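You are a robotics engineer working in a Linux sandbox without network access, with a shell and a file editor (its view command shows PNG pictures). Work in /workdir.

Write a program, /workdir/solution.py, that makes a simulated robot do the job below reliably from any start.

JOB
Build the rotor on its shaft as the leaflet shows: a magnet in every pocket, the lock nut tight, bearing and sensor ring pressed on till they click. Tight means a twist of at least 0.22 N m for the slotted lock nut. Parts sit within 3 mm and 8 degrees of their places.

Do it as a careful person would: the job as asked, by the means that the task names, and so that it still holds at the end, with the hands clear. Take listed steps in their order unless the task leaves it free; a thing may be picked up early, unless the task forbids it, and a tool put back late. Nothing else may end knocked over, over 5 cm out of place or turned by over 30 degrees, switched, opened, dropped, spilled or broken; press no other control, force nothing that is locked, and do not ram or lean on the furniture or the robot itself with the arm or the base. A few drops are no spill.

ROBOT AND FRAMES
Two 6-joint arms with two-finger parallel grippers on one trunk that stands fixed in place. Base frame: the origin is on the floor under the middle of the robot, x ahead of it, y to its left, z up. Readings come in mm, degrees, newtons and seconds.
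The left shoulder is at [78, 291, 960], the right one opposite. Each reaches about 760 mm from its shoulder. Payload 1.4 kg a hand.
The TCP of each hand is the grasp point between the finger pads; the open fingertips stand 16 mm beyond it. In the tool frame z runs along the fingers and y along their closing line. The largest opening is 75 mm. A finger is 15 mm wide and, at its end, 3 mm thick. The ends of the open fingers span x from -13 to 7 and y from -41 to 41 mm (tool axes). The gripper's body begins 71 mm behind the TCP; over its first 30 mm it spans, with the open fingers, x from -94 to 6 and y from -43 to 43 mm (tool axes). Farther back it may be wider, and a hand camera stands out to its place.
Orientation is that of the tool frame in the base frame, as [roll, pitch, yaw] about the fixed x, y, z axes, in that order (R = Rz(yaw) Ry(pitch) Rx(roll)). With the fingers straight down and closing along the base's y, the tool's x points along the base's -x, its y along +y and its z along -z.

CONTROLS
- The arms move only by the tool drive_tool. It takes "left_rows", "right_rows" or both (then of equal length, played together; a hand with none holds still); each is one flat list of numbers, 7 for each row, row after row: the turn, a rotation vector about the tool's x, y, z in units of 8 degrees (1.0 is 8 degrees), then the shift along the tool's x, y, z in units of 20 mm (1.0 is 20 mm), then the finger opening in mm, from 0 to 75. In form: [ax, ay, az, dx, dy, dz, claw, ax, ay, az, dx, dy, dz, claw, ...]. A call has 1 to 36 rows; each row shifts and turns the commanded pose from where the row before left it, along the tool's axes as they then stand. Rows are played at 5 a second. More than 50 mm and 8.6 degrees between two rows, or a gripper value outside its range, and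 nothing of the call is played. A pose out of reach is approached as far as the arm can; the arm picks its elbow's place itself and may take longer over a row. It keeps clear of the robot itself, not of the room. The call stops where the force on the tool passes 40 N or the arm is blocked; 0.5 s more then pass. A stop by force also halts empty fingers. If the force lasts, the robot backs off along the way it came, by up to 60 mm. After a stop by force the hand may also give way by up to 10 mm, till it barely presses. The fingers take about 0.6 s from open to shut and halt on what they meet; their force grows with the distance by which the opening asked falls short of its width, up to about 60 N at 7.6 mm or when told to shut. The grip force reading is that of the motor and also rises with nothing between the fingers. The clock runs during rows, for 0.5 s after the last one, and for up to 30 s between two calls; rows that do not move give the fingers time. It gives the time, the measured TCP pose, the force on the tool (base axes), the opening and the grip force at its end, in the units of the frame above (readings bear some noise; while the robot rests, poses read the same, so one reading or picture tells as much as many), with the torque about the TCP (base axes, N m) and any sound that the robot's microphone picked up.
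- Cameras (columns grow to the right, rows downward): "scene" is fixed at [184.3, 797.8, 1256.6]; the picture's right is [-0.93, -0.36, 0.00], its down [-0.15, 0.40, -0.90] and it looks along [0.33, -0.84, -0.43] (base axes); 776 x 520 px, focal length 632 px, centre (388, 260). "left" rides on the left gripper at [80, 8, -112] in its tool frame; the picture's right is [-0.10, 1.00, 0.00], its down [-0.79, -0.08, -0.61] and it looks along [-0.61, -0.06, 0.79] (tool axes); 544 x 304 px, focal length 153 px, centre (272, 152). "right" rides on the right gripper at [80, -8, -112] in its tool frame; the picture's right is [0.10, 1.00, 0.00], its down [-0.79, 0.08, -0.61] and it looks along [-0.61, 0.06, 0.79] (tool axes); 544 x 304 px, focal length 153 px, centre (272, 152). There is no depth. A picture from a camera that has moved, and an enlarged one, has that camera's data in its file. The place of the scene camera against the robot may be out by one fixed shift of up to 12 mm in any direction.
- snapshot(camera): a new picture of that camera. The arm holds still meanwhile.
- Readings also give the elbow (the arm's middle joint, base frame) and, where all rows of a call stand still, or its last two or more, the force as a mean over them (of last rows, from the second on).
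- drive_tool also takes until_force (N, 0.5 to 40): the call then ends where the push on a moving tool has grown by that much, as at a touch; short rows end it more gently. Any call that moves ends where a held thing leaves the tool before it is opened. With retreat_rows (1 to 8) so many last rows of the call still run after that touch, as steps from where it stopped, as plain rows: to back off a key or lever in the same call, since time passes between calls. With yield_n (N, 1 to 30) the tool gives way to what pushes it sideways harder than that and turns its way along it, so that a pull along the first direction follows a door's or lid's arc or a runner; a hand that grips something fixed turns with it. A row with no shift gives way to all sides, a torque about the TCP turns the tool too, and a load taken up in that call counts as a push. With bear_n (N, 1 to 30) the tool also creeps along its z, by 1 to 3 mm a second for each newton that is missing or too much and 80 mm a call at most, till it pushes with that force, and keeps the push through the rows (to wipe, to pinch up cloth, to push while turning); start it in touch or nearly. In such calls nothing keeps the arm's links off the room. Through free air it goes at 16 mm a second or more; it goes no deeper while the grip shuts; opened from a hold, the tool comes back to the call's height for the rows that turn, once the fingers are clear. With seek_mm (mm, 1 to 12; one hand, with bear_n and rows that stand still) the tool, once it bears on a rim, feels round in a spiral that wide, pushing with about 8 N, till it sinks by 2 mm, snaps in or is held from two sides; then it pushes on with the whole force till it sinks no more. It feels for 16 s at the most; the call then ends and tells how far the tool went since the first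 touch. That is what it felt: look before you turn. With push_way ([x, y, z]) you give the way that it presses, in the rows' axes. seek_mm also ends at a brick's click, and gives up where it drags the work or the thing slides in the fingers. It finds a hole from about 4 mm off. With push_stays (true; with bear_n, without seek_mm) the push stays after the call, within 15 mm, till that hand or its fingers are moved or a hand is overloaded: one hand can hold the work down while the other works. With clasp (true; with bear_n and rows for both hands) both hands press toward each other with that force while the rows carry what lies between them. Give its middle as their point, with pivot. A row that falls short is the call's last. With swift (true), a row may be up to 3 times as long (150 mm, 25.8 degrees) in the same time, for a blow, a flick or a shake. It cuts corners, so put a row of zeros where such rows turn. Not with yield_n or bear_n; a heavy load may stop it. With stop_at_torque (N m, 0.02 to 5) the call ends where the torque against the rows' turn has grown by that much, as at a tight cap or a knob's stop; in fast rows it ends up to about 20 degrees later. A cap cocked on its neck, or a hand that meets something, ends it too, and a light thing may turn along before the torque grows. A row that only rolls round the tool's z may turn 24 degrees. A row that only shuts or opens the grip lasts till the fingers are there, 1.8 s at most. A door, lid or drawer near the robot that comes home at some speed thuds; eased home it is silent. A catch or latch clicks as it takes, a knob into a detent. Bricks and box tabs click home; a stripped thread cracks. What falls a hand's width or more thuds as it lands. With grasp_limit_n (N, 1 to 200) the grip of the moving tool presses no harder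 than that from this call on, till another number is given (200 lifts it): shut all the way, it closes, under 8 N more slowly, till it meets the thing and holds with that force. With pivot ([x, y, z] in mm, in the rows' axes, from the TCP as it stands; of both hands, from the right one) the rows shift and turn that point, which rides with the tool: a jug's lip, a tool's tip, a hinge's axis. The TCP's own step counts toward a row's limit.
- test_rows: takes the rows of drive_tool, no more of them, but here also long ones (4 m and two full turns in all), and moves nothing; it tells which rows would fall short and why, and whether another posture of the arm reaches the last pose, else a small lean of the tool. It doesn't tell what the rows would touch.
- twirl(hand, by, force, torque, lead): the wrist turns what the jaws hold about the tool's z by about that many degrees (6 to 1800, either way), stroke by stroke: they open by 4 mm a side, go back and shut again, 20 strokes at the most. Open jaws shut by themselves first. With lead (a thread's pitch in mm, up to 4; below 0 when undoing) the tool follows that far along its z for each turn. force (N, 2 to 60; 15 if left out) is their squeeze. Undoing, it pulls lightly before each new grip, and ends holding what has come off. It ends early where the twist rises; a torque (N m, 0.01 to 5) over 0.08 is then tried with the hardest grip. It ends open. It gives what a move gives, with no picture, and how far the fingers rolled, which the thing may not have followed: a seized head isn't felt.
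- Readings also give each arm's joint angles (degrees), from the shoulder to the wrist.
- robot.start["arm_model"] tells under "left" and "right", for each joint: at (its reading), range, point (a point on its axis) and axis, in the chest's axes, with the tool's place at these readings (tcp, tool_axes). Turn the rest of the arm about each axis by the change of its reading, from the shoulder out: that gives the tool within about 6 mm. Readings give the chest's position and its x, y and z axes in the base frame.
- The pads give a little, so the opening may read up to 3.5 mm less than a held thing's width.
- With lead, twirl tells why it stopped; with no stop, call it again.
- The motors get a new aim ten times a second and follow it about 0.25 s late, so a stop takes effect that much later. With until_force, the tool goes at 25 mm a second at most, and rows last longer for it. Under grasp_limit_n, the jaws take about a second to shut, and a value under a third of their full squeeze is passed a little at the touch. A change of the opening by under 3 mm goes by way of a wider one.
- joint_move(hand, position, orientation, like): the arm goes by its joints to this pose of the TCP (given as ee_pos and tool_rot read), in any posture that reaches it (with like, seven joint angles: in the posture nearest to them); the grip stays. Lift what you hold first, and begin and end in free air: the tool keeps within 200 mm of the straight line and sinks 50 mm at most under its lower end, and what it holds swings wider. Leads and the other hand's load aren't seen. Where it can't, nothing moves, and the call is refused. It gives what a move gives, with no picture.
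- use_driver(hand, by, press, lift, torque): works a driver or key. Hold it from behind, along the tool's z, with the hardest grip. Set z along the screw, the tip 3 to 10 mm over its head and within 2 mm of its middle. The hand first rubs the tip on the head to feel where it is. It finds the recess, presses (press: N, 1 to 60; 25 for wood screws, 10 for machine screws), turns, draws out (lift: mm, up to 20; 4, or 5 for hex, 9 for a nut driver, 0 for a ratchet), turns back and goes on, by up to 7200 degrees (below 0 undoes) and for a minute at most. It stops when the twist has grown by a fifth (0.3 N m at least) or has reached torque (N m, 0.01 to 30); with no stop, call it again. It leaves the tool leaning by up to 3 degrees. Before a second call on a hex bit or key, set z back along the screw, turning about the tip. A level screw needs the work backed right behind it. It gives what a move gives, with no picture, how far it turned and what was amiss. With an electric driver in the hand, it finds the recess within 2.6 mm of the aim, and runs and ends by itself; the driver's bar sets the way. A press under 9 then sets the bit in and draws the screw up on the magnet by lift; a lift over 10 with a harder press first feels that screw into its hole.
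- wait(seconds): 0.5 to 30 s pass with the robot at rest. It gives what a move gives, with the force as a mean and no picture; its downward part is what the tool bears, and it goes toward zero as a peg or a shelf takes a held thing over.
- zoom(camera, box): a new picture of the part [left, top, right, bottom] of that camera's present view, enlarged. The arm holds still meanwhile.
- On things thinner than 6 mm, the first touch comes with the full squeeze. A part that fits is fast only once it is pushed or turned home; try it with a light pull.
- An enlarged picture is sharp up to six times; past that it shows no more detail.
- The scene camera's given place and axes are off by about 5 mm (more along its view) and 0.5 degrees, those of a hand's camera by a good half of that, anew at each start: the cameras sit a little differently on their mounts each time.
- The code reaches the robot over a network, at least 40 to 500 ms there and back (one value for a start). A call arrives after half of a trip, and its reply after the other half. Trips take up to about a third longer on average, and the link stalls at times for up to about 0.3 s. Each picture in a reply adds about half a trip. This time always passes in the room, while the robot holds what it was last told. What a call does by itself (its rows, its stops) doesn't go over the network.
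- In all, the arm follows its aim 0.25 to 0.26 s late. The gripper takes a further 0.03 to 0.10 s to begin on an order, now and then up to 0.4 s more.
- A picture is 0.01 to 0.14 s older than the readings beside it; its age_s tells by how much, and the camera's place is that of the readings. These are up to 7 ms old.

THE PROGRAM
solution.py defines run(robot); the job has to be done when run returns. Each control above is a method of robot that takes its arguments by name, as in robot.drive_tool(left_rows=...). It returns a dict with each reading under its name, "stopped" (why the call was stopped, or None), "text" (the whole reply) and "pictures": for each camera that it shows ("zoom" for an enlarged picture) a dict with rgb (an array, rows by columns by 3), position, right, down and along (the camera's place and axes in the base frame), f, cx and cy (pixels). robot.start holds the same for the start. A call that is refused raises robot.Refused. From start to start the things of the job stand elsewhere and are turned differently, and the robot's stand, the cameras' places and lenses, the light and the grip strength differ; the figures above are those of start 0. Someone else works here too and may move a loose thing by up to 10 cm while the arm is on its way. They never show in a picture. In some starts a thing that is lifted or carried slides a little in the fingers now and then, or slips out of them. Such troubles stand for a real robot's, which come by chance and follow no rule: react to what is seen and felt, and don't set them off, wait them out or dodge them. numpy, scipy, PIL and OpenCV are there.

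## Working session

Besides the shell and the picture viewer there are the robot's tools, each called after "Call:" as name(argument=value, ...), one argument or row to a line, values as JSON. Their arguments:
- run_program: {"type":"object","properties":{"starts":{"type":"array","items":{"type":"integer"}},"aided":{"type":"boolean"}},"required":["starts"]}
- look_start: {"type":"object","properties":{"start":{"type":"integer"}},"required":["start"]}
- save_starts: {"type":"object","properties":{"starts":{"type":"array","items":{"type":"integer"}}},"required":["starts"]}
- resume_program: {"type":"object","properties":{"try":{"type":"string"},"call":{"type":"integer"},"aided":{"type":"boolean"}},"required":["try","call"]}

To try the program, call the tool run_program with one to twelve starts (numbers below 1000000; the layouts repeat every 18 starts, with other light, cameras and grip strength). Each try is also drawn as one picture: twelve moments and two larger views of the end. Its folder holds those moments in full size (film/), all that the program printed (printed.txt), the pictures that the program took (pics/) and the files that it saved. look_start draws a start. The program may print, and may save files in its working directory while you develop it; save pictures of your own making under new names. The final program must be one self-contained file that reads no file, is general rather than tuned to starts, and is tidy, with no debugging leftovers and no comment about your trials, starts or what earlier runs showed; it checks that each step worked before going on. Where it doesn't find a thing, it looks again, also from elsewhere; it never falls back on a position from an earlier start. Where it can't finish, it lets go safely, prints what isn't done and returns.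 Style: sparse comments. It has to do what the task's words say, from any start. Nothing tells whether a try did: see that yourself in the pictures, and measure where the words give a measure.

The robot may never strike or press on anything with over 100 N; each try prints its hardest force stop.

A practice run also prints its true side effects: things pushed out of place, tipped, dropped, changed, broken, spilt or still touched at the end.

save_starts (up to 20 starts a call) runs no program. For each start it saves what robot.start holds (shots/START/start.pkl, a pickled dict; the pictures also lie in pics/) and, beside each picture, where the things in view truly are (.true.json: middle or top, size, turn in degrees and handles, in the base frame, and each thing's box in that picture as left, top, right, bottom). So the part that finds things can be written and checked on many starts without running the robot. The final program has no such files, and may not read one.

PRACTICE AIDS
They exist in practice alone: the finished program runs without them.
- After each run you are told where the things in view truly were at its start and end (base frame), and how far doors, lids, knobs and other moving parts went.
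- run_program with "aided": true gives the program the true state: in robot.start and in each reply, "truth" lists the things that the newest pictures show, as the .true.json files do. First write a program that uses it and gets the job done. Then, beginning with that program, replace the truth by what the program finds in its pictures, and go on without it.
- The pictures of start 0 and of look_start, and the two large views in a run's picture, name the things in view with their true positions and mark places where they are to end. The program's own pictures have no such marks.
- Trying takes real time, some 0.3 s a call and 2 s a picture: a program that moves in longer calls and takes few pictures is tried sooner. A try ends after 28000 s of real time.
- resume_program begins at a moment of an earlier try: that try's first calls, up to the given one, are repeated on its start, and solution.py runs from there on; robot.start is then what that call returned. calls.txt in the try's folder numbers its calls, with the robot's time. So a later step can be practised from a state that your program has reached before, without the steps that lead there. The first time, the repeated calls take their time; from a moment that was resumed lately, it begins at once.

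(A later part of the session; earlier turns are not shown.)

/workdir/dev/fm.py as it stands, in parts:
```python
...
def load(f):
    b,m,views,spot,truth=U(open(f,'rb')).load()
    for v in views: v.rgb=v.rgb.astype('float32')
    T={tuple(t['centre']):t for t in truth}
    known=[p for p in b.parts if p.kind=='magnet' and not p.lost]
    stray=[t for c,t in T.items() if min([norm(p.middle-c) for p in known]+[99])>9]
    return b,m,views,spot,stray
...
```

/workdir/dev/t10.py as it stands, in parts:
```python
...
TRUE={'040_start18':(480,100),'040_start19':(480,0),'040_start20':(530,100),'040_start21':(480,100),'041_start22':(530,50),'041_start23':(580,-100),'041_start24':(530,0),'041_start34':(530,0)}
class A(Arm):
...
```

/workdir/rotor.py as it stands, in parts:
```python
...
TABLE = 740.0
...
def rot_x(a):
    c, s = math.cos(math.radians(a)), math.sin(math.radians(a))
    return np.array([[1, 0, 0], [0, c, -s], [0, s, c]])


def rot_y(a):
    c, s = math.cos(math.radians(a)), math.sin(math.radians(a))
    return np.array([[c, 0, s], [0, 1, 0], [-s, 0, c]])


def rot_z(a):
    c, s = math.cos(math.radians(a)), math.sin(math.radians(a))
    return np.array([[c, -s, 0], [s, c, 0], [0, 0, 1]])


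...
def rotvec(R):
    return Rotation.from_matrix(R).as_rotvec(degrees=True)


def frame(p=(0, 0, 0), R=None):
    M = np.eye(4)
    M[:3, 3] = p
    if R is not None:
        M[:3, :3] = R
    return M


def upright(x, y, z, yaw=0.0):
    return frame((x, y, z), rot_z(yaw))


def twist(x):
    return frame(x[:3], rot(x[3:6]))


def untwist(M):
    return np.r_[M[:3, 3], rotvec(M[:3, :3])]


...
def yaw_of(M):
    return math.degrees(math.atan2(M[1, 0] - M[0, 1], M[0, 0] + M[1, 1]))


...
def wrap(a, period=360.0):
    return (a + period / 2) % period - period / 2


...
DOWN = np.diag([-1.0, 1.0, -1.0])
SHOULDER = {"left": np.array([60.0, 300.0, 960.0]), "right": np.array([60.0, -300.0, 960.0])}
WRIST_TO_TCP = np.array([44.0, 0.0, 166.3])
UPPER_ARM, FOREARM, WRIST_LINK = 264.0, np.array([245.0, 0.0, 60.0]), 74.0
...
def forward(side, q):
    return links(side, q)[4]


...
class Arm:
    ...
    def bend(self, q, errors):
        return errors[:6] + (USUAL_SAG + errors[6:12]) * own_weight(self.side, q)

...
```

```bash
cd /workdir; cat src/k_fallen.py; cat dev/full.py dev/wrap.py dev/build.sh dev/ev.sh
```

```text
# ---------------------------------------------------------------- things that have fallen or been moved

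ATTITUDES = [rot_z(yaw) @ rot_y(pitch) @ rot_x(roll)
             for pitch, step in ((0, 15), (15, 15), (30, 15), (45, 15), (60, 30), (75, 45), (90, 180))
             for roll in range(0, 180, step) for yaw in range(0, 360 if pitch % 90 else 180, 15)]
TIPS = [twist([0, 0, 0, *rot_z(a)[:2, 0] * tilt, 0]) for tilt in (8, 16, 25, 35) for a in range(0, 360, 30)]
FLIPPED = frame(2 * MAGNET_MIDDLE, rot_x(180))
STANCES = (-41, 56)


def strangeness(view, parts):
    """For each pixel, how unlike the table, a tray or the fixture's base it is."""
    logs = np.log(cv2.GaussianBlur(view.rgb, (0, 0), 1.0) + 8)
    colour = np.dstack([logs.mean(2), logs[..., 0] - logs[..., 1], logs[..., 2] - logs[..., 1]])

    def covered(M, points, grow=0):
        P, mask = apply(M, points), np.zeros(colour.shape[:2], np.uint8)
        if (apply(inv(view.camera), P)[:, 2] > 10).all():
            cv2.fillConvexPoly(mask, cv2.convexHull(view.project(P).clip(-9999, 9999).astype(np.int32)), 1)
        return cv2.dilate(mask, np.ones((2 * grow + 1,) * 2, np.uint8)) > 0

    tops = {"tray": lattice((-40, 40), (-68, 68), [TRAY_HEIGHT]), "fixture": circle(54, 14)[:, :3],
            "stack": circle(28, 26)[:, :3]}
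    known, bare, grounds = np.zeros(colour.shape[:2], bool), colour[..., 1] < -0.1, []
    for part in parts:
        whole = np.any([covered(part.pose, solid.points(), 3) for solid in part.shape.solids], 0)
        if part.kind in tops:
            grounds.append((covered(part.pose, tops[part.kind]), 0.2))
            whole &= ~grounds[-1][0]
        known, bare = known | whole, bare & ~whole
    strange = np.ones(colour.shape[:2], np.float32)
    for mask, leeway in grounds + [(bare, 0.5)]:
        if mask.sum() > 500:
            unlike = norm((colour - np.median(colour[mask], 0)) / [leeway, 0.09, 0.09], axis=2)
            strange = np.where(mask | (leeway > 0.2), np.minimum(strange, (unlike - 0.5) * 1.5), strange)
    return np.where(known, strange.clip(0, 0.3), strange.clip(0, 1)).astype(np.float32)


def strange_places(views, maps, P, blockers):
    """Those of the points round which all the views show something strange."""
    total, count = np.zeros(len(P)), np.zeros(len(P))
    for view, strange in zip(views, maps):
        uv, blur = view.project(P), 4 * view.f / norm(P.mean(0) - view.camera[:3, 3])
        seen = view.inside(uv) & ~view.blocked(P, view.blockers + blockers, 0)
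        total += seen * np.log(np.concatenate([view.sample(cv2.GaussianBlur(strange, (0, 0), blur), part)
                                               for part in np.array_split(uv, len(uv) // 30000 + 1)]) + 0.05)
        count += seen
    score = np.exp(total / np.maximum(count, 1)) * (count >= 2) * (0.7 + 0.1 * count)
    for _ in range(4):
        best = P[score.argmax()]
        if score.max() > 0.45:
            yield P[(norm(P - best, axis=1) < 12) & (score > 0.85 * score.max())].mean(0)
        score[norm(P[:, :2] - best[:2], axis=1) < 16] = 0


def magnet_guesses(views, maps, centre):
    """The poses near this centre whose edges suit all the views best."""
    offsets, tables = lattice(range(-7, 8), range(-7, 8), range(-9, 10)), []
    for view, strange in zip(views, maps):
        uv, k = view.project(centre[None])[0], 1.6 * norm(centre - view.camera[:3, 3]) / view.f
        if view.inside(uv):
            warp = np.c_[k * np.eye(2), 63.5 - k * (uv - 0.5)]
            rgb = cv2.warpAffine(cv2.GaussianBlur(view.rgb, (0, 0), 0.35 / k), warp, (128, 128), borderMode=cv2.BORDER_REPLICATE)
            cx, cy = 64 + k * (view.centre - uv)
            small = View({"rgb": rgb, "f": view.f * k, "cx": cx, "cy": cy}, view.camera)
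            edges = np.array(small.responses()) * (0.3 + 0.7 * cv2.dilate(cv2.warpAffine(strange, warp, (128, 128)), None))
            windows = np.lib.stride_tricks.sliding_window_view(np.pad(edges, ((0, 0), (24, 24), (24, 24))), (49, 49), (1, 2))
            tables.append((small, windows, (small.project(centre + offsets) - 40).round().astype(int).clip(0, 48)))
    guesses = []
    for R in ATTITUDES:
        M, total = frame(centre, R) @ frame(-MAGNET_MIDDLE), np.zeros(len(offsets))
        for small, windows, shifts in tables:
            uv, n, _, _ = small.trace(SHAPES["magnet"], M)
            bins = np.round(np.arctan2(n[::2, 1], n[::2, 0]) * 8 / math.pi).astype(int) % 8
            total += windows[bins, uv[::2, 1].astype(int), uv[::2, 0].astype(int)].mean(0)[shifts[:, 1], shifts[:, 0]]
        guesses.append((total.max(), frame(offsets[total.argmax()]) @ M))
    return [M for _, M in sorted(guesses, key=lambda g: -g[0])[:25]]


def agreement(views, shape, M, sigma, blockers, least=0):
    """Fits a pose to all the views; gives how well each of them, taken alone, bears it out, and the pose."""
    M = refine(views, shape, M, M, sigma, blockers, (7, 5, 3, 3)).pose
    fits = [refine([view], shape, M, M, [0.7, 0.7, 0.7, 1, 1, 1], blockers, (3, 2, 2)) for view in views]
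    return sum(f.score * f.count for f in fits) / max(least, 1, sum(f.count for f in fits)), M


def stance_of(grip):
    """The lean at which the hand would hold the part upright."""
    return math.degrees(math.atan2(-grip[0, 2], -grip[2, 2]))


class Tidier(Finisher):

    def views_of(self, arm, spot, radius):
        """Pictures of a spot from up to three sides, made to agree about a tray that lies there."""
        cloud, views, out = self.obstacles(), [], bearing_from(arm.side, spot)
        floor = min(self.floor(spot), TABLE + self.top())
        trays = [t for t in self.all("tray") if not t.lost and norm(t.spot - spot) < 110]
        stations = sorted(itertools.product(range(30, 220, 15), (5, 20, 35), (95, 140, 185)), key=lambda s: s[0] + 3 * s[1] + s[2])
        for turn in (-50, 0, 50):
            for back, lean, height in stations:
                M = frame([*spot, floor + height] - rot_z(out + turn)[:, 0] * back, leaning(out + turn, lean))
                if margin(arm.solve(M)) > 3 and self.clearance(M, 75, cloud) > 14:
                    self.travel(arm, arm.solve(M), 75)
                    views.append(self.look(arm.side, padded(np.array([[*spot, TABLE + 10], [*spot, floor + 15]]), radius)))
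                    break
        for view, tray in itertools.product(views, trays[:1]):
            seen = self.sight_tray(view, tray, 12)
            if seen is not None and view is views[0]:
                self.move_tray(tray, seen)
            elif seen is not None:
                view.camera = tray.pose @ inv(seen) @ view.camera
        return views

    def find_magnet(self, magnet, views, spot):
        near = [p for p in self.standing() if norm(p.spot - spot) < 190]
        blockers, maps = [(p.shape, p.pose) for p in near], [strangeness(view, near) for view in views]
        body = (magnet.shape.cloud() - MAGNET_MIDDLE) * [0.6, 0.85, 0.85] + MAGNET_MIDDLE

        def rated(M, sigma, bonus=0.0):
            score, M = agreement(views, magnet.shape, M, sigma, blockers, 200)
            P, strange = apply(M, body), [0.0]
            for view, image in zip(views, maps):
                uv = view.project(P)
                strange += list(view.sample(image, uv)[view.inside(uv) & ~view.blocked(P, view.blockers + blockers, 0)])
            return score * np.mean(strange) + bonus, M

        def rested(M):
            k = np.argmax(abs(M[2, :3]))
            middle, R = apply(M, MAGNET_MIDDLE), rot(np.degrees(np.cross(M[:3, k], UP * np.sign(M[2, k])))) @ M[:3, :3]
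            return frame([*middle[:2], self.floor(middle[:2]) + MAGNET_SIZE[k] / 2], R) @ frame(-MAGNET_MIDDLE)

        slots = [tray.pose @ slot for tray in near if tray.kind == "tray" for slot in TRAY_SLOTS]
        slots = [M for M in slots if all(norm(p.spot - M[:2, 3]) > 5 for p in near if p.kind == "magnet")]
        options = [(rated(M, [0.6, 0.6, 0.5, 3, 4, 2], 0.1)[0], M) for M in slots]
        top = int(self.top()) if norm(spot - self.fixture.spot) < 80 else 12
        grid = lattice(range(-60, 61, 3), range(-60, 61, 3), [*range(2, 33, 3), *range(top - 1, top + 16, 3)]) + [*spot, TABLE]
        for centre in strange_places(views, maps, grid, blockers):
            if any(score > 0.65 for score, _ in options):
                break
            loose = [rated(M, [3, 3, 3, 10, 10, 10]) for M in magnet_guesses(views, maps, centre)]
            lying = [rested(M) for _, M in sorted(loose, key=lambda o: -o[0])[:8]]
            options += [o for o in loose if apply(o[1], body)[:, 2].min() > TABLE - 2.5]
            options += [rated(M, spread(M, 3, 0.7, 0.3, 10), 0.08) for M in lying]
        score, M = max(options, key=lambda o: o[0], default=(0, None))
        note("FOUND", score, None if M is None else (apply(M, MAGNET_MIDDLE), M[2, :3]))
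        if score < 0.53:
            return False
        magnet.pose = M if M[2, 2] >= 0 else M @ FLIPPED
        for tray in self.all("tray"):
            if (abs(apply(inv(tray.pose), magnet.middle)[:2]) < [52, 80]).all():
                magnet.tray, magnet.slot = tray, inv(tray.pose) @ magnet.pose
        return True

    def find_round(self, part, views, spot):
        shape, blockers = part.shape, self.blockers()
        starts = [(upright(*spot, z), 45) for z in {TABLE, min(self.floor(spot), TABLE + 26)}]
        if norm(spot - self.fixture.spot) < 45:
            heights = np.arange(self.top(), SHAFT_TOP + 2, 5)
            starts += [(self.fixture.pose @ frame(UP * z), 4) for z in heights]
        fits = [locate(view, shape, M, [span, span, 3, 1, 1, 8], span, turns(shape.symmetry, 8), blockers, 5)
                for view in views[::2] for M, span in starts]
        whole = 0.5 * len(shape.fixed)
        options = [agreement(views, shape, f.pose, [5, 5, 4, 1, 1, 4], blockers, whole) for f in fits]
        score, M = max(options, key=lambda o: o[0])
        for view in views:
            tipped = locate(view, shape, M, [6, 6, 6, 6, 6, 8], 12, TIPS, blockers, 6)
            options.append(agreement(views, shape, tipped.pose, [5, 5, 5, 5, 5, 5], blockers, whole))
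        if max(s for s, _ in options) > score + 0.08:
            score, M = max(options, key=lambda o: o[0])
        note("FOUND", part.kind, score, M[:3, 3], tilt_of(M))
        if score < LEAST_SCORE.get(part.kind, 0.62) - 0.07:
            return False
        part.pose = M if tilt_of(M) > 5 else levelled(M, M[2, 3])
        at = inv(self.fixture.pose) @ M
        if part.kind in GRIP_ANGLES and norm(at[:2, 3]) < 5 and at[2, 3] < self.top() + 1.5 and abs(yaw_of(at)) < 8:
            part.pose, part.built = self.fixture.pose @ frame(UP * self.top()), True
        return True

    def leads(self, part):
        """Spots at which to look for a lost part, the likeliest first."""
        yield part.spot
        for k, camera in enumerate(self.viewpoints()):
            if k == 0:
                for arm in self.arms.values():
                    self.park(arm)
            yield from [Part(part.kind, M).spot for M in self.search(camera, part.kind, self.look(camera))]
            if k == 2:
                places = [apply(t.pose, [0, y, 0])[:2] for t in self.all("tray") for y in (-35, 35)]
                places += [self.fixture.spot + rot_z(a)[:2, 0] * 45 for a in range(0, 360, 90)]
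                yield from sorted(places, key=lambda p: norm(p - part.spot))

    def find_tray(self, tray):
        magnets = [m for m in self.parts if m.tray is tray]
        self.parts = [p for p in self.parts if p not in magnets]
        try:
            pose = next((M for camera in self.viewpoints() for M in self.search(camera, "tray", self.look(camera))), None)
        finally:
            self.parts += magnets
        if pose is not None:
            turn = wrap(yaw_of(pose) - yaw_of(tray.pose), 180)
            self.move_tray(tray, upright(*pose[:2, 3], TABLE, yaw_of(tray.pose) + turn))
        return pose is not None

    def find(self, part):
        if part.kind == "tray":
            return self.find_tray(part)
        if part.kind == "magnet" and norm(part.spot - self.fixture.spot) < 45 and self.all("stack", True):
            stack, arm = self.top_stack(), min(self.arms.values(), key=self.parked)
            for k in stack.empty:
                if self.filled(arm, stack, k):
                    self.note_filled(part, stack, k)
                    return True
        for spot in self.leads(part):
            arms = sorted(self.arms.values(), key=lambda arm: norm(spot - SHOULDER[arm.side][:2]))
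            for arm in arms[:2 if norm(spot - self.fixture.spot) < 40 else 1]:
                views = self.views_of(arm, spot, 55 if part.kind == "magnet" else 45 + part.shape.radius)
                if views and (self.find_magnet if part.kind == "magnet" else self.find_round)(part, views, spot):
                    return True
        return False

    def holds(self, part, pose, cloud, standing_only=False):
        """Ways to take a part in any attitude with a level closing line, each with the part's pose foot first."""
        shape, usual = part.shape, GRIPS[part.kind]
        middle, lowest = apply(pose, UP * shape.height / 2), apply(pose, shape.cloud())[:, 2].min()
        if part.kind == "magnet":
            axes = [(pose[:3, k], MAGNET_SIZE[k]) for k in range(3) if abs(pose[2, k]) < 0.6]
        else:
            axes = [(np.cross(UP, pose[:3, 2]), usual.width)]
        for (axis, width), sign, lean in itertools.product(axes, (1, -1), range(10, 51, 5)):
            heading = math.degrees(math.atan2(-sign * axis[0], sign * axis[1]))
            R = leaning(heading, lean)
            M = pose @ FLIPPED if part.kind == "magnet" and pose[:3, 2] @ R[:, 2] > 0 else pose
            stands = abs(M[:3, 2] @ axis) < 0.5 and STANCES[0] < stance_of(R.T @ M[:3, :3]) < STANCES[1]
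            if standing_only and not stands:
                continue
            corner = apply(M, UP * (usual.height + 3)) if stands else middle
            x, y, z = (np.r_[corner[:2], max(corner[2] - 3, lowest - 0.3)] - M[:3, 3]) @ rot_z(heading)
            grip = usual._replace(width=width, opening=min(75, width + 12), height=z, setback=-x, aside=y)
            for arm in self.arms.values():
                way = Way(0, arm, lean, grip, heading)
                cost = self.strain(arm, hand_at(M, way), heading, HOVER)
                if cost < math.inf:
                    cost += self.crowding(raised(hand_at(M, way), 1.5), grip.opening, cloud, -0.5)
                    yield way._replace(cost=cost + 20 * (not stands) + 40 * axis[2] ** 2 + repeats(way, part.tried)), M

    def put_aside(self, arm):
        """Stands the held part on a clear spot; a magnet that is held badly for that is laid where it can be taken better."""
        part, cloud, base = arm.held, self.obstacles(), None
        if part.kind == "magnet" and (abs(arm.grip[1, 2]) > 0.5 or not STANCES[0] - 4 < stance_of(arm.grip) < STANCES[1] + 4):
            bases = [inv(frame(UP * height / 2) @ turn @ lying @ frame(-MAGNET_MIDDLE))
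                     for lying, height in zip(LYING, MAGNET_SIZE) for turn in (np.eye(4), frame(R=rot_x(180)))]
            base = min(bases, key=lambda b: abs(stance_of(arm.grip @ b) - 15) + 200 * abs((arm.grip @ b)[1, 2]))
        options = []
        for spot, heading in itertools.product(self.free_spots(part), range(0, 360, 15)):
            place = upright(*spot, TABLE, heading)
            M = place @ inv(headed(arm.grip if base is None else arm.grip @ base))
            cost = self.strain(arm, M, heading, 35)
            if cost < math.inf:
                cost += self.crowding(raised(M, 3), arm.width + 14, cloud, 0)
                if base is not None:
                    cost += min((way.cost for way, _ in self.holds(part, M @ arm.grip, cloud, True)), default=50)
            options.append((cost, place))
        cost, place = min(options, key=lambda o: o[0])
        note("ASIDE", cost, untwist(place), base is not None, stance_of(arm.grip))
        if cost == math.inf:
            raise Trouble(f"there is no room to put a {part.kind} down")
        self.set_down(arm, place, base)

    def set_right(self, part):
        way, pose = min(self.holds(part, part.pose, self.obstacles(part)), key=lambda o: o[0].cost, default=(None, None))
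        if way is None or way.cost == math.inf:
            raise Trouble(f"a {part.kind} has fallen where no hand can take it")
        note("HOLD", way.cost, way.arm.side, way[2:])
        part.pose = pose
        if part.tray:
            part.slot = inv(part.tray.pose) @ pose
        if self.approach(part, way):
            self.grab(part, way)
            self.put_aside(way.arm)

    def clear_early(self):
        """Moves parts away that could hardly be taken once the rotor stands on the shaft."""
        rotor = apply(self.fixture.pose, Cylinder(29, COLLAR, THREAD_START).points())
        for part in self.parts:
            if part.kind in GRIPS and not (part.built or part.tray) and norm(part.spot - self.fixture.spot) < 200:
                later = self.ways(part.kind, part.pose, np.vstack([self.obstacles(part), rotor]))
                now = min(self.ways_out(part).values(), key=lambda way: way.cost, default=None)
                if now and min((way.cost for way in later.values()), default=math.inf) > now.cost + 5:
                    note("EARLY", part.kind)
                    way = self.approach(part, now)
                    if way:
                        self.grab(part, way)
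                        self.put_aside(way.arm)

    def free_hands(self):
        for arm in self.arms.values():
            if not self.parked(arm):
                if not arm.held:
                    arm.send([arm.rest()] * 3, [min(75.0, max(arm.width + 14, 27))] * 3)
                arm.rise(self.headroom((arm.pose @ arm.grip if arm.held else arm.pose)[:3, 3]))
            if arm.held:
                self.put_aside(arm)

    def tidy(self):
        """After a trouble: frees the hands, finds what is lost, and sets right what has fallen over."""
        self.free_hands()
        for part in list(self.parts):
            if part.lost and not self.find(part):
                raise Trouble(f"a {part.kind} was not found again")
            part.lost = False
        for part in self.parts * 4:
            if part.askew and not part.built and part.kind != "tray":
                self.set_right(part)


import sys;sys.path.insert(0,'/workdir/dev')
from wrap import *
from rotor import *
import rotor as R,random
LIMIT=4500;P_LIFT=0.0;P_CARRY=0.0;KINDS=None
class Enough(Exception): pass
def inject():
    rnd=random.Random(int(abs(S.robot.start['left_ee_pos'][1])*10))
    def drop(arm):
        log('INJECT',arm.held.kind,(arm.pose@arm.grip)[:3,3])
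        arm.robot.drive_tool(**{arm.side+'_rows':[0,0,0,0,0,0,min(75,arm.width+5)]*2})
        arm.send([arm.aim]*5)
    rise=Arm.rise;route=Bench.follow_route
    def on(arm): return arm.held and (KINDS is None or arm.held.kind in KINDS) and not getattr(S,'tidying',0)
    def r2(arm,by):
        rise(arm,by)
        if on(arm) and rnd.random()<P_LIFT: drop(arm)
    def f2(b,arm,goal):
        if on(arm) and rnd.random()<P_CARRY:
            t=rnd.uniform(.2,1);q=arm.joints*(1-t)+goal*t
            while arm.pose_at(q)[2,3]<915 and t<.99 and norm(arm.pose_at(q)[:2,3]-b.fixture.spot)<150: q[1]-=1
            route(b,arm,q);drop(arm)
        route(b,arm,goal)
    tidy=Tidier.tidy
    def t2(b):
        S.tidying=1
        try: tidy(b)
        finally: S.tidying=0
    if not hasattr(Arm,'injected'): Arm.rise=r2;Bench.follow_route=f2;Tidier.tidy=t2;Arm.injected=1
def body(robot):
    job=Job(robot);S.bench=job
    if P_LIFT+P_CARRY: inject()
    def nt(*a):
        if a[0] in('STEP','TROUBLE'):
            log(*a,'| real %.0f sim %.0f'%(time.time()-S.t0,max([c[3].get('time_s',-1) for c in S.calls[-9:]])))
            checkpoint(job)
            if a[0]=='TROUBLE': S.troubles.append(f'{S.n}:{a[1]}')
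            if time.time()-S.t0>LIMIT: raise Enough()
        else: log(*a)
    R.note=nt;S.troubles=[]
    try:
        job.survey();job.build()
    except (Trouble,robot.Refused) as t: print('Stopped:',t);log('STOPPED',t)
    except Enough: print('time');R.note=log
    job.withdraw()
    print([n for n,_ in job.steps_left()][:2],len(S.troubles),'troubles')
def run(robot): main(robot,body)
"""dev harness: logs calls, draws fits, keeps checkpoints"""
import sys,os,time,pickle,json,traceback,io,glob
sys.path.insert(0,'/workdir');sys.path.insert(0,'/workdir/dev')
import numpy as np,cv2
import rotor
np.set_printoptions(precision=2,suppress=True,linewidth=220)
class S: n=0;log=None;calls=[];t0=0;bench=None;robot=None;truth=None;k=0;trail=[]
def log(*a):
    print(f'[{S.n}]',*a,file=S.log,flush=True)
class Proxy:
    def __init__(s,r): s._r=r;s.start=r.start;s.Refused=r.Refused
    def __getattr__(s,name):
        if name.startswith('_'): raise AttributeError(name)
        f=getattr(s._r,name)
        def call(**k):
            t=time.time();S.n+=1
            try:r=f(**k)
            except Exception as e: log('REFUSED',name,e);raise
            e={a:b for a,b in r.items() if a!='pictures'}
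            if r.get('pictures'): e['pictures']={c:{a:b for a,b in p.items() if a!='rgb'} for c,p in r['pictures'].items()}
            if r.get('truth'): S.truth=r['truth']
            S.calls.append((S.n,name,k,e,time.time()-t))
            if r.get('heard'): log('HEARD',r['heard'])
            if r.get('stopped') or 'reach' in r.get('text','') or 'ound' in r.get('text',''): log('TEXT',name,r.get('stopped'),'|',' / '.join(l for l in r['text'].split('\n') if not l.startswith(('left_','right_','chest','time_s')))[:400])
            return r
        return call
class P(pickle.Pickler):
    def persistent_id(s,o):
        if isinstance(o,Proxy):return 'robot'
        if isinstance(o,rotor.Shape) and name_of(o)!='Shape': return name_of(o)
class U(pickle.Unpickler):
    def persistent_load(s,i): return S.robot if i=='robot' else rotor.FIXTURE if i=='fixture' else rotor.SHAPES[i] if i in rotor.SHAPES else getattr(rotor,i)
def checkpoint(b,tag=''):
    os.makedirs('ck',exist_ok=True);P(open(f'ck/{S.n}.pkl','wb')).dump(b);log('CHECKPOINT',tag,'real %.0f'%(time.time()-S.t0))
def restore(run,n):
    S.n=n;b=U(open(glob.glob(f'/workdir/runs/{run}*/ck/{n}.pkl')[0],'rb')).load()
    l,r=b.arms['left'],b.arms['right'];l.other,r.other=r,l
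    for a in (l,r): a.__dict__.setdefault('clicked',False)
    for p in b.parts: p.__dict__.setdefault('lost',False);p.__dict__.setdefault('tried',[])
    b.__class__=rotor.Job
    return b
def draw(view,items,k=2):
    im=cv2.resize(np.clip(view.rgb,0,255).astype('uint8'),None,fx=k,fy=k,interpolation=cv2.INTER_CUBIC)
    for shape,M,bl,col in items:
        for a in view.trace(shape,M,bl)[0]: cv2.circle(im,(int(a[0]*k),int(a[1]*k)),1,col,-1)
    return im
def name_of(shape): return 'fixture' if shape is rotor.FIXTURE else ([k for k,v in rotor.SHAPES.items() if v is shape]+[k for k,v in vars(rotor).items() if v is shape]+[type(shape).__name__])[0]
def hook():
    loc=rotor.locate
    def locate(view,shape,prior,sigma,span,variants=None,blockers=(),keep=3):
        f=loc(view,shape,prior,sigma,span,variants,blockers,keep)
        log('  fit',name_of(shape),'%.2f'%f.score,f.count,rotor.untwist(np.linalg.inv(prior)@f.pose))
        view.__dict__.setdefault('drawn',{})[name_of(shape),tuple((f.pose[:3,3]/15).round())]=(shape,f.pose,blockers,(255,0,0) if f.score>.5 else (255,255,0))
        os.makedirs('fit',exist_ok=True);cv2.imwrite(f'fit/{view.__dict__.setdefault("num",S.n)}.jpg',draw(view,view.drawn.values())[...,::-1],[1,85])
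        S.k+=1;P(open(f'fit/{view.num}_{S.k}.pkl','wb')).dump((dict(f=view.f,cx=view.centre[0],cy=view.centre[1]),view.camera,view.blockers,shape,prior,sigma,span,variants,blockers,keep,f))
        return f
    rotor.locate=locate;rotor.note=log
    fol=rotor.Arm.follow
    def follow(s,path,*a,**k):
        q0=s.joints;r=fol(s,path,*a,**k);g=np.atleast_2d(path)[-1]
        S.trail.append((s.side,s.q.copy(),s.aim-s.q+s.sag(s.q),s.way.copy(),s.joints-q0,s.weight,k.get('learn',True)));log('  mv',s.side[0],'dq',(g-q0).round(1),'err',s.joints-g,'mm',s.pose[:3,3]-s.pose_at(g)[:3,3]);return r
    rotor.Arm.follow=follow
def main(robot,body):
    S.log=open('log.txt','w');S.t0=time.time();S.robot=Proxy(robot);S.n=0;S.calls=[]
    if not getattr(rotor,'hooked',0): hook();rotor.hooked=1
    try: body(S.robot)
    except Exception: t=traceback.format_exc();log(t);print(t[-150:])
    pickle.dump(S.trail,open('trail.pkl','wb'));S.trail=[];pickle.dump(S.calls,open('calls.pkl','wb'));print('calls',S.n,'real %.0f'%(time.time()-S.t0),'in calls %.0f'%sum(c[4] for c in S.calls))
cat /workdir/src/*.py > /workdir/rotor.py
grep -E "STEP|TROUBLE|INJECT|FOUND|HOLD|ASIDE|EARLY|HEARD|TEXT|REFUSED|STOPPED|Error|width" /workdir/runs/$1/log.txt | sed -E 's/(\.[0-9]{2})[0-9]+/\1/g; s/np.float64//g; s/Grip//; s/array//g; s/ +/ /g; s/sim [0-9]+//' | cut -c1-${2:-130}
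```

```bash
cd /workdir; cat dev/t10.py; echo -----; cat dev/t11.py; echo -----; cat dev/t9.py; ls v/cal_* runs | tr '\n' ' '; cat dev/ed.py
```

```text
from wrap import *
from rotor import *
TRUE={'040_start18':(480,100),'040_start19':(480,0),'040_start20':(530,100),'040_start21':(480,100),'041_start22':(530,50),'041_start23':(580,-100),'041_start24':(530,0),'041_start34':(530,0)}
class A(Arm):
    def __init__(s,side): s.side=side
def pose(side,q,e): return A(side).pose_at(q,e)
def solve(D,spread,rs,loss='soft_l1',fix=None,w=np.array([0.6,0.6,0.5,0.15,0.15,0.2])):
    def res(x):
        E=dict(zip(('left','right'),x[3:].reshape(2,18)));o=[]
        for s,q,seen in D['s']:
            d=untwist(inv(upright(x[0],x[1],TABLE,x[2]))@pose(s,q,E[s])@seen);d[5]=wrap(d[5],90);o.append(d)
        return np.array(o)
    def mis(x):
        r=(res(x)/w).ravel();r=np.sign(r)*np.sqrt(2*(np.sqrt(1+r*r)-1))
        pr=(x[:3]-[*fix,0])/[.1,.1,.05] if fix else (x[:2]-D['rough'])/rs
        return np.r_[r,pr,x[3:]/np.tile(spread,2)]
    x=least_squares(mis,np.r_[fix or D['rough'],0,np.zeros(36)],max_nfev=25).x
    return x,res(x),(mis(x)**2).sum()
if __name__=='__main__':
  for run,t in TRUE.items():
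    D=pickle.load(open(f'/workdir/v/cal_{run}.pkl','rb'));sp=np.repeat([2.5,0.15,0.7,0.25],[6,6,3,3])
    x,r,c=solve(D,sp,15,fix=t);print(run,'fixed cost %.0f'%c,'rms',r.std(0))
    for k in(0,1): e=x[3:].reshape(2,18)[k];print('     ',e[:6].round(1),e[7:11],e[12:].round(1),untwist(inv(MOUNT[('left','right')[k]])@D['mount'][('left','right')[k]]).round(1))
    x,r,c=solve(D,sp,15);print('   free cost %.0f'%c,x[:3]-[*t,0])
-----
from t10 import *
def run1(name,sp,runs):
    print(name)
    for run in runs:
        t=TRUE[run];D=pickle.load(open(f'/workdir/v/cal_{run}.pkl','rb'))
        x,r,c=solve(D,sp,15,fix=t);x2,r2,c2=solve(D,sp,15);print(' ',run,'fixed %.0f free %.0f'%(c,c2),(x2[:3]-[*t,0]).round(1),'rms',r.std(0))
        for k in(0,1): e=x[3:].reshape(2,18)[k];print('     ',e[:6].round(1),e[7:11],e[12:].round(1))
R3=['041_start22','041_start23','040_start21']
if sys.argv[1]=='a': run1('wide tool',np.repeat([2.5,0.15,5,4],[6,6,3,3]),R3)
else: run1('wide joints+sag',np.repeat([8,0.6,.7,.25],[6,6,3,3]),R3)
-----
from wrap import *
from rotor import *
import re
for run in sys.argv[1:]:
    d=glob.glob(f'/workdir/runs/{run}*')[0];L=open(d+'/log.txt').read()
    n=min(int(f[:-4]) for f in os.listdir(d+'/ck'));b=restore(run,n)
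    C=pickle.load(open(d+'/calls.pkl','rb'));T={}
    for c in C:
        for t in c[3].get('truth',[]):
            if c[0]<n or not('disc' in t['name'] or 'stack' in t['name']): T[t['name'].split()[-1],tuple(t['centre'])]=t
    o=[]
    for p in b.parts:
        k={'fixture':'shaft','tray':'holder'}.get(p.kind,p.kind)
        c=[np.array(c[:2]) for kk,c in T if kk==k and (c[2]<760 or k=='shaft')]
        if c:
            c=min(c,key=lambda c:norm(c-p.spot));o.append('%s(%d,%d)%+d%+d'%(k[:2],*c,*(p.spot-c).round()))
    print(run,' '.join(o));print('    L',b.arms['left'].errors[:6].round(1),'R',b.arms['right'].errors[:6].round(1),'scene shift',(b.lens['scene'].camera[:3,3]-json.load(open(d+'/pics/000_scene.json')).get('position',0)).round())
v/cal_040_start18.pkl v/cal_040_start19.pkl v/cal_040_start20.pkl v/cal_040_start21.pkl v/cal_041_start22.pkl v/cal_041_start23.pkl v/cal_041_start24.pkl v/cal_041_start34.pkl  runs: 002_start1 003_start0 004_start1 005_start0 006_start0 007_start0 008_start0 009_start1 010_start0 011_start0 012_start0 013_start0 014_start0 015_start0 016_start0 017_start0 018_start0 019_start0 020_start0 021_start0 022_start0 023_start0 024_start0 025_start0 026_start0 027_start0 028_start0 029_start0 030_start0 031_start0 032_start0 033_start0 034_start0 035_start0 036_start0 037_start0 037_start1 037_start2 037_start3 037_start4 037_start5 038_start0 039_start0 040_start18 040_start19 040_start20 040_start21 041_start22 041_start23 041_start24 041_start34 042_start23 043_start23 def sub(f,a,b,c=1):
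    f='/workdir/'+f;s=open(f).read();assert a in s,(f,a);open(f,'w').write(s.replace(a,b,c))
def cut(f,a,b,new):
    f='/workdir/'+f;s=open(f).read();i=s.index(a);j=s.index(b,i) if b else len(s);open(f,'w').write(s[:i]+new+s[j:])
```

```bash
cd /workdir/dev; cat > t12.py <<'E'
from t10 import *
for run in sys.argv[1:]:
    t=TRUE[run];D=pickle.load(open(f'/workdir/v/cal_{run}.pkl','rb'));print(run)
    for s,q,seen in D['s']:
        M=forward(s,q);F=M@seen;k=round(yaw_of(F)/90)*90
        T=upright(*t,TABLE,k)@inv(seen)
        sw=rot_z(q[0]).T
        print(' ',s[0],q.round(0),'dp(r,t,z)',(sw@(T-M)[:3,3]).round(1),'rot',(sw@rotvec(T[:3,:3]@M[:3,:3].T)).round(1))
E
python3 t12.py 041_start22 041_start23 040_start21 040_start18
```

```text
041_start22
  l [-28.  16.  83.  80.  -1.   1.] dp(r,t,z) [-0.3  6.2  1.8] rot [0.  3.5 2.4]
  l [-33.  40.  56.  75.  12.  54.] dp(r,t,z) [-2.4  9.9 -3.5] rot [-0.1  3.6  2.1]
  l [-43.  38.  57.  84.  25.  89.] dp(r,t,z) [-3.4 12.  -4.3] rot [0.3 3.4 2.1]
  l [-28.  17. 101.  21.   0.   0.] dp(r,t,z) [ -1.1   7.1 -11.8] rot [-0.9  4.3  1.4]
  l [-19.  44.  46.  83. -24. -79.] dp(r,t,z) [-3.7  5.1 -2.9] rot [-0.1  4.6  1.9]
  l [-25.  36.  63.  72.  -6. -38.] dp(r,t,z) [-3.6  5.8 -3. ] rot [0.  4.3 2.2]
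  l [-31.  24.  92.  58.   2.  17.] dp(r,t,z) [-2.   8.6 -1.3] rot [0.1 3.9 2.2]
  r [37. 28. 67. 85.  1. -0.] dp(r,t,z) [10.3 16.2  1. ] rot [-2.1 -6.3  2.9]
  r [32. 47. 43. 80. 12. 55.] dp(r,t,z) [ 6.  14.5  5. ] rot [-2.8 -7.   2.7]
  r [38. 27. 87. 25. -0. -0.] dp(r,t,z) [ 4.1 15.4 17.6] rot [-4.  -5.7  1.3]
  r [ 54.  41.  53.  84. -25. -86.] dp(r,t,z) [13.  21.6  4.4] rot [-2.7 -4.7  2.4]
  r [ 41.  47.  45.  79.  -6. -38.] dp(r,t,z) [ 7.7 15.5  3.7] rot [-2.9 -5.9  2.8]
  r [35. 35. 76. 64.  2. 17.] dp(r,t,z) [ 8.9 14.8  3.6] rot [-2.9 -6.4  2.9]
041_start23
  l [-48.  47.  43.  82.  13.  61.] dp(r,t,z) [-1.8  1.3 -1.8] rot [ 0.3  1.2 -0.8]
  l [-36.  51.  49.  41.  -0.   0.] dp(r,t,z) [-0.8  2.1 -2.7] rot [ 0.9  0.8 -1.3]
  l [-30.  49.  40.  82.  -7. -41.] dp(r,t,z) [-0.5  0.7 -1.1] rot [-0.2  0.6 -1.1]
  l [-38.  60.  32.  83.   2.  17.] dp(r,t,z) [-1.1  2.7 -1.4] rot [-0.1  0.5 -0.9]
  r [22. 24. 72. 83.  1.  1.] dp(r,t,z) [1.2 8.5 1.5] rot [-0.8 -4.4 -2.6]
  r [16. 48. 43. 80. 12. 55.] dp(r,t,z) [-4.1  6.2  3.7] rot [-0.5 -3.6 -2.8]
  r [22. 24. 91. 24. -0. -0.] dp(r,t,z) [-2.7  7.8 12.2] rot [ 1.2 -4.1 -2.3]
  r [ 36.  42.  50.  84. -25. -84.] dp(r,t,z) [3.5 9.7 3.4] rot [-1.3 -5.5 -2.7]
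  r [ 25.  48.  43.  80.  -6. -38.] dp(r,t,z) [0.1 7.7 2.2] rot [-0.8 -4.7 -2.8]
  r [20. 32. 80. 62.  2. 17.] dp(r,t,z) [0.5 6.6 2.7] rot [-0.8 -4.4 -2.8]
040_start21
  l [-24.  -1. 104.  78.  -1.   1.] dp(r,t,z) [-0.3  3.4  1.2] rot [-0.6  2.   1.6]
  l [-30.  19.  87.  64.  13.  55.] dp(r,t,z) [-1.8  6.7 -1.7] rot [-0.4  2.5  1.4]
  l [-35.  27.  74.  76.  25.  85.] dp(r,t,z) [-2.5  8.4 -2.2] rot [-0.4  2.2  1.4]
  l [-24.   0. 121.  18.  -0.   0.] dp(r,t,z) [-1.2  4.8 -7.5] rot [-0.9  2.7  0.4]
  l [-14.  25.  77.  72. -24. -79.] dp(r,t,z) [-1.7  2.6 -0.1] rot [-0.7  2.9  1.2]
  l [-20.  17.  91.  63.  -6. -39.] dp(r,t,z) [-2.   2.9 -1.1] rot [-0.5  2.7  1.6]
  l [-27.   8. 113.  53.   2.  18.] dp(r,t,z) [-1.9  5.6 -1.1] rot [-0.5  2.3  1.5]
  r [45. 28. 66. 85. -0.  0.] dp(r,t,z) [ 4.  -0.2  1.5] rot [-1.  -0.1  3.7]
  r [39. 48. 42. 81. 12. 55.] dp(r,t,z) [4.6 1.3 1.3] rot [-1.7 -0.4  3.5]
  r [45. 27. 87. 25.  0. -0.] dp(r,t,z) [ 1.2 -0.5 -1. ] rot [-3.2  0.5  2.3]
  r [ 62.  41.  52.  84. -25. -87.] dp(r,t,z) [0.8 1.1 1.6] rot [-1.5  1.7  3.2]
  r [ 48.  47.  45.  79.  -6. -38.] dp(r,t,z) [ 1.5 -1.1  0.5] rot [-1.8  0.4  3.7]
  r [43. 36. 75. 64.  2. 17.] dp(r,t,z) [ 3.2 -1.2  1.3] rot [-1.2  0.2  3.7]
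040_start18
  l [-26.   0. 102.  78.  -1.  -1.] dp(r,t,z) [0.8 1.  2.1] rot [1.4 0.4 8.2]
  l [-32.  21.  84.  65.  12.  55.] dp(r,t,z) [3.9 5.7 0.9] rot [ 0.2 -0.9  8.2]
  l [-37.  29.  72.  76.  25.  85.] dp(r,t,z) [3.2 9.2 1.5] rot [ 1.  -2.9  7.6]
  l [-27.   2. 119.  19.   0.  -0.] dp(r,t,z) [-1.8  0.3 -1.8] rot [-4.2  0.8  6.9]
  l [-17.  27.  75.  73. -24. -79.] dp(r,t,z) [-7.7  3.6  0.5] rot [0.9 4.2 7.5]
  l [-23.  19.  89.  64.  -6. -39.] dp(r,t,z) [-4.3  0.2  0.9] rot [0.4 1.7 8.6]
  l [-29.   9. 111.  54.   1.  18.] dp(r,t,z) [0.3 3.5 1.3] rot [0.7 0.4 8.3]
  r [44. 26. 70. 83.  1.  1.] dp(r,t,z) [ 2.6  2.1 -0.1] rot [-0.1 -0.4 -0.1]
  r [39. 51. 36. 83. 12. 54.] dp(r,t,z) [1.1 1.3 0.1] rot [-0.4  0.   0.1]
  r [44. 26. 89. 25.  0.  0.] dp(r,t,z) [-1.1  0.2 -2.1] rot [-0.4  0.2  0. ]
  r [ 60.  42.  50.  85. -25. -85.] dp(r,t,z) [ 0.5  0.6 -2.6] rot [-0.8  0.2 -0.3]
  r [ 47.  51.  36.  83.  -6. -38.] dp(r,t,z) [ 0.9 -0.5 -0.9] rot [-0.4 -0.  -0. ]
  r [42. 34. 78. 63.  1. 17.] dp(r,t,z) [ 0.5 -0.2 -0.4] rot [-0.1 -0.   0. ]
```

```bash
cd /workdir/dev; cat > t13.py <<'E'
from t10 import *
def fk2(side,q,g):
    swing=rot_z(q[0]);B=rot_x(g[0])@rot_y(g[1])
    sh=SHOULDER[side]+g[2:5]+B@swing[:,0]*20
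    R2=B@swing@rot_x(g[5])@rot_y(q[1])
    el=sh+R2[:,2]*(UPPER_ARM+g[6])
    R3=R2@rot_z(g[7])@rot_x(g[8])@rot_y(q[2]-90)
    kn=el+R3@(FOREARM+[g[9],0,0])
    R4=R3@rot_x(g[10])@rot_z(g[11])@rot_y(q[3]-90)
    wr=kn-R4[:,2]*WRIST_LINK
    R=R4@rot_z(g[12])@rot_x(q[4])@rot_y(g[13])@rot_z(q[5])@DOWN
    return frame(wr+R@WRIST_TO_TCP,R)
names='bx by sx sy sz sh_roll L1 up_roll up_side L2 fo_roll fo_side w_yaw w_pitch'.split()
def solve2(D,side,t,free,yaw=0):
    sp=np.repeat([4,0.15,0.7,0.25],[6,6,3,3]);a=A(side);w=np.array([0.6,0.6,0.5,0.15,0.15,0.2])
    def res(x):
        g=np.zeros(15);g[free]=x[18:];o=[]
        for s,q,seen in D['s']:
            if s!=side: continue
            d=untwist(inv(upright(*t,TABLE,g[14]))@fk2(s,q+a.bend(q,x[:18]),g)@twist(x[12:18])@seen);d[5]=wrap(d[5],90);o.append(d)
        return np.array(o)
    r=least_squares(lambda x:np.r_[(res(x)/w).ravel(),x[:18]/sp,x[18:]/30],np.zeros(18+len(free)),max_nfev=12)
    return 2*r.cost,r.x
if __name__=='__main__':
  for run in sys.argv[1:]:
    t=TRUE[run];D=pickle.load(open(f'/workdir/v/cal_{run}.pkl','rb'))
    for side in('left','right'):
        c0,x=solve2(D,side,t,[]);print(run,side,'%.0f'%c0,x[:6].round(1),' '.join('%s %.0f(%.1f)'%(n,*(lambda c,x:(c,x[18]))(*solve2(D,side,t,[i]))) for i,n in enumerate(names+['Fyaw'])))
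E
time python3 t13.py 041_start22 041_start23 040_start21 040_start18
```

```text
041_start22 left 187 [ 1.   4.4 -5.8  4.7  0.1  1.3] bx 174(0.7) by 159(-1.8) sx 74(14.4) sy 187(0.9) sz 147(11.0) sh_roll 187(-0.0) L1 162(3.8) up_roll 187(-0.1) up_side 182(0.2) L2 122(8.5) fo_roll 166(0.7) fo_side 179(-0.3) w_yaw 186(0.2) w_pitch 182(0.7) Fyaw 154(0.8)
041_start22 right 517 [ 2.2 -7.   6.4 -7.2 -1.8  1.7] bx 459(-1.8) by 483(-1.6) sx 73(-30.1) sy 486(9.3) sz 450(-16.9) sh_roll 385(-3.1) L1 431(-8.8) up_roll 445(-2.8) up_side 499(0.6) L2 414(-12.2) fo_roll 428(1.4) fo_side 318(-1.7) w_yaw 516(0.3) w_pitch 516(0.3) Fyaw 243(2.4)
041_start23 left 21 [ 0.2  2.1 -1.7  1.4 -0.3 -1.3] bx 14(0.8) by 12(-1.1) sx 20(1.4) sy 20(-1.1) sz 20(-0.1) sh_roll 12(0.9) L1 20(1.7) up_roll 18(0.6) up_side 20(0.3) L2 20(0.9) fo_roll 16(0.5) fo_side 20(0.0) w_yaw 20(0.5) w_pitch 17(1.1) Fyaw 21(0.0)
041_start23 right 272 [ 1.  -7.3  5.8 -4.8 -1.  -3.3] bx 243(-1.2) by 268(-0.9) sx 39(-22.0) sy 272(0.8) sz 155(-20.9) sh_roll 239(-1.5) L1 141(-9.7) up_roll 260(-1.1) up_side 258(0.4) L2 160(-12.0) fo_roll 264(0.4) fo_side 255(-0.5) w_yaw 272(-0.0) w_pitch 272(-0.2) Fyaw 239(0.9)
040_start21 left 109 [ 0.9  2.4 -3.   2.7 -0.5  0.6] bx 104(0.5) by 102(-1.1) sx 50(13.9) sy 102(3.2) sz 107(3.0) sh_roll 109(0.1) L1 109(0.1) up_roll 109(-0.1) up_side 104(0.3) L2 70(7.6) fo_roll 95(0.5) fo_side 106(-0.2) w_yaw 108(-0.2) w_pitch 109(0.2) Fyaw 90(0.6)
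040_start21 right 49 [ 0.5  1.  -2.6  0.6 -1.1  3.4] bx 48(-0.3) by 44(-0.6) sx 49(-0.1) sy 26(7.2) sz 36(7.2) sh_roll 42(-0.7) L1 41(2.6) up_roll 44(-0.7) up_side 46(0.3) L2 37(3.8) fo_roll 46(0.3) fo_side 43(-0.3) w_yaw 41(-0.9) w_pitch 43(0.9) Fyaw 36(0.5)
040_start18 left 68 [ 0.2 -0.1 -1.3  0.9  1.6  8.1] bx 67(0.2) by 67(-0.3) sx 40(9.1) sy 57(4.1) sz 64(3.7) sh_roll 68(-0.1) L1 68(0.3) up_roll 67(-0.2) up_side 66(0.2) L2 59(3.5) fo_roll 57(0.5) fo_side 62(-0.3) w_yaw 67(-0.2) w_pitch 67(0.2) Fyaw 50(0.6)
040_start18 right 55 [-0.  -0.1 -1.  -0.1 -0.1  0.2] bx 40(-1.1) by 33(-1.3) sx 54(-1.4) sy 49(3.7) sz 54(2.4) sh_roll 46(-0.8) L1 55(-0.1) up_roll 52(-0.4) up_side 51(0.2) L2 53(1.4) fo_roll 55(0.1) fo_side 54(-0.1) w_yaw 45(-1.0) w_pitch 49(1.0) Fyaw 47(0.4)
real	0m19.309s
user	0m19.415s
sys	0m0.056s
```

```bash
cd /workdir/dev; cat > t14.py <<'E'
from t13 import *
for run in TRUE:
    t=TRUE[run];D=pickle.load(open(f'/workdir/v/cal_{run}.pkl','rb'))
    for side in('left','right'):
        c0,x=solve2(D,side,t,[]);c1,x1=solve2(D,side,t,[2,3,4]);c2,x2=solve2(D,side,t,[2,3,4,0,1])
        print(run[-2:],side[0],'%.0f %.0f %.0f'%(c0,c1,c2),x1[:6].round(1),x1[7:11],x1[12:18].round(1),'shift',x1[18:].round(0),'|',x2[18:].round(1))
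E
time python3 t14.py
```

```text
18 l 68 38 33 [-0.3 -2.   0.7  0.3  1.5  8.5] [ 0.15 -0.02  0.   -0.  ] [-1.  -0.1  0.3 -0.  -0.  -0. ] shift [8. 1. 2.] | [8.1 2.4 2.6 0.7 0.4]
18 r 55 46 28 [-0.4 -0.2 -0.6 -0.4 -0.2  0.4] [ 0.04  0.    0.01 -0.01] [-0.6  0.1  0.1 -0.  -0.4 -0. ] shift [-3.  3.  2.] | [-2.   2.4  1.  -0.1 -1.2]
19 l 62 37 28 [-0.4 -1.1 -0.2  1.3  1.2 -3.9] [ 0.08 -0.02  0.03 -0.02] [-0.8 -0.1  0.2 -0.1 -0.2  0. ] shift [ 6. -4. -1.] | [ 7.3 -3.5 -1.3  0.2 -0.7]
19 r 49 32 27 [-0.3 -1.  -0.9  1.7  0.8  1.7] [ 0.09  0.04 -0.01 -0.07] [-1.1  0.1  0.6  0.1 -0.2 -0. ] shift [ 7.  2. -1.] | [ 7.3  1.4 -2.5  0.2 -1. ]
20 l 65 36 28 [-0.2 -1.7 -0.   1.2  1.3  1.6] [ 0.12  0.    0.03 -0.03] [-1.4 -0.1  0.4 -0.  -0.1  0. ] shift [ 8. -2. -1.] | [ 8.6 -1.4 -2.   0.2 -0.8]
20 r 48 26 21 [ 0.2 -0.6 -0.4 -1.4 -1.6  2.3] [ 0.05  0.05 -0.08 -0.02] [-0.7 -0.1  0.2  0.1 -0.3 -0. ] shift [-3.  6.  4.] | [-2.7  5.2  3.7  0.2 -1. ]
21 l 109 49 31 [ 0.4 -1.9  1.   2.2 -0.6  1. ] [ 0.13 -0.09  0.08 -0.06] [-0.6 -0.   0.3 -0.1 -0.2 -0. ] shift [15. -1. -1.] | [16.3 -0.4 -2.5  0.3 -1.5]
21 r 49 24 22 [ 0.   0.2 -0.9 -0.3 -1.2  3.7] [ 0.01  0.05 -0.04  0.02] [-0.5 -0.1  0.1 -0.1 -0.3 -0. ] shift [-2.  5.  4.] | [-1.8  5.2  4.6 -0.3 -0.1]
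22 l 187 74 46 [ 0.3 -0.3 -1.2  3.9 -0.1  1.9] [ 0.07  0.04  0.05 -0.01] [-0.7 -0.4  0.3 -0.2 -0.2  0. ] shift [15.  0. -2.] | [15.9  1.7 -1.9  0.8 -0.6]
22 r 517 52 32 [-0.1  0.5 -2.1 -5.5 -2.1  3.3] [ 0.03 -0.06  0.05 -0.03] [-0.9  0.6  0.2  0.1 -0.2 -0.1] shift [-31.   6.   2.] | [-31.    5.1   2.   -0.4  -0.9]
23 l 21 19 10 [ 0.2  0.7 -1.1  1.8 -0.3 -1.3] [-0.07 -0.16 -0.04 -0.01] [-0.7  0.1  0.1 -0.1 -0.3 -0. ] shift [ 3. -2. -5.] | [ 3.1 -2.2 -8.1 -0.2 -1.4]
23 r 272 38 25 [ 0.1 -0.2 -2.3 -2.9 -1.2 -2.8] [ 0.07 -0.06  0.03 -0.06] [-0.8  0.3  0.2 -0.1 -0.3 -0. ] shift [-21.   0.  -2.] | [-20.8  -1.1  -2.7  -0.2  -1.4]
24 l 92 49 39 [ 0.2 -0.6 -0.7  1.3 -1.   1.4] [ 0.05  0.02  0.04 -0.01] [-0.5 -0.4  0.2 -0.1 -0.2  0. ] shift [ 8.  2. -0.] | [ 7.5  3.   0.   0.3 -0.3]
24 r 43 35 28 [-0.5 -0.5 -0.8  0.6  1.3 -0.2] [ 0.06  0.03  0.03 -0.04] [-0.5  0.3  0.3  0.1 -0.2 -0. ] shift [ 3. -1.  2.] | [ 3.2 -1.   1.7 -0.4 -0.2]
34 l 81 53 35 [ 0.4 -0.8 -0.6  1.8 -1.2 -1.3] [ 0.07 -0.02  0.   -0.02] [-0.8 -0.4  0.3 -0.1 -0.3  0. ] shift [ 7. -0. -1.] | [ 7.4  1.  -1.8  0.2 -1. ]
34 r 44 42 36 [-0.3 -0.7 -0.5 -0.6  0.  -1. ] [ 0.06 -0.    0.01 -0.1 ] [-0.5  0.1  0.2  0.1 -0.2 -0. ] shift [-2.  1.  2.] | [-2.2  0.5  0.9  0.1 -0.8]
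real	0m8.691s
user	0m8.823s
sys	0m0.056s
```

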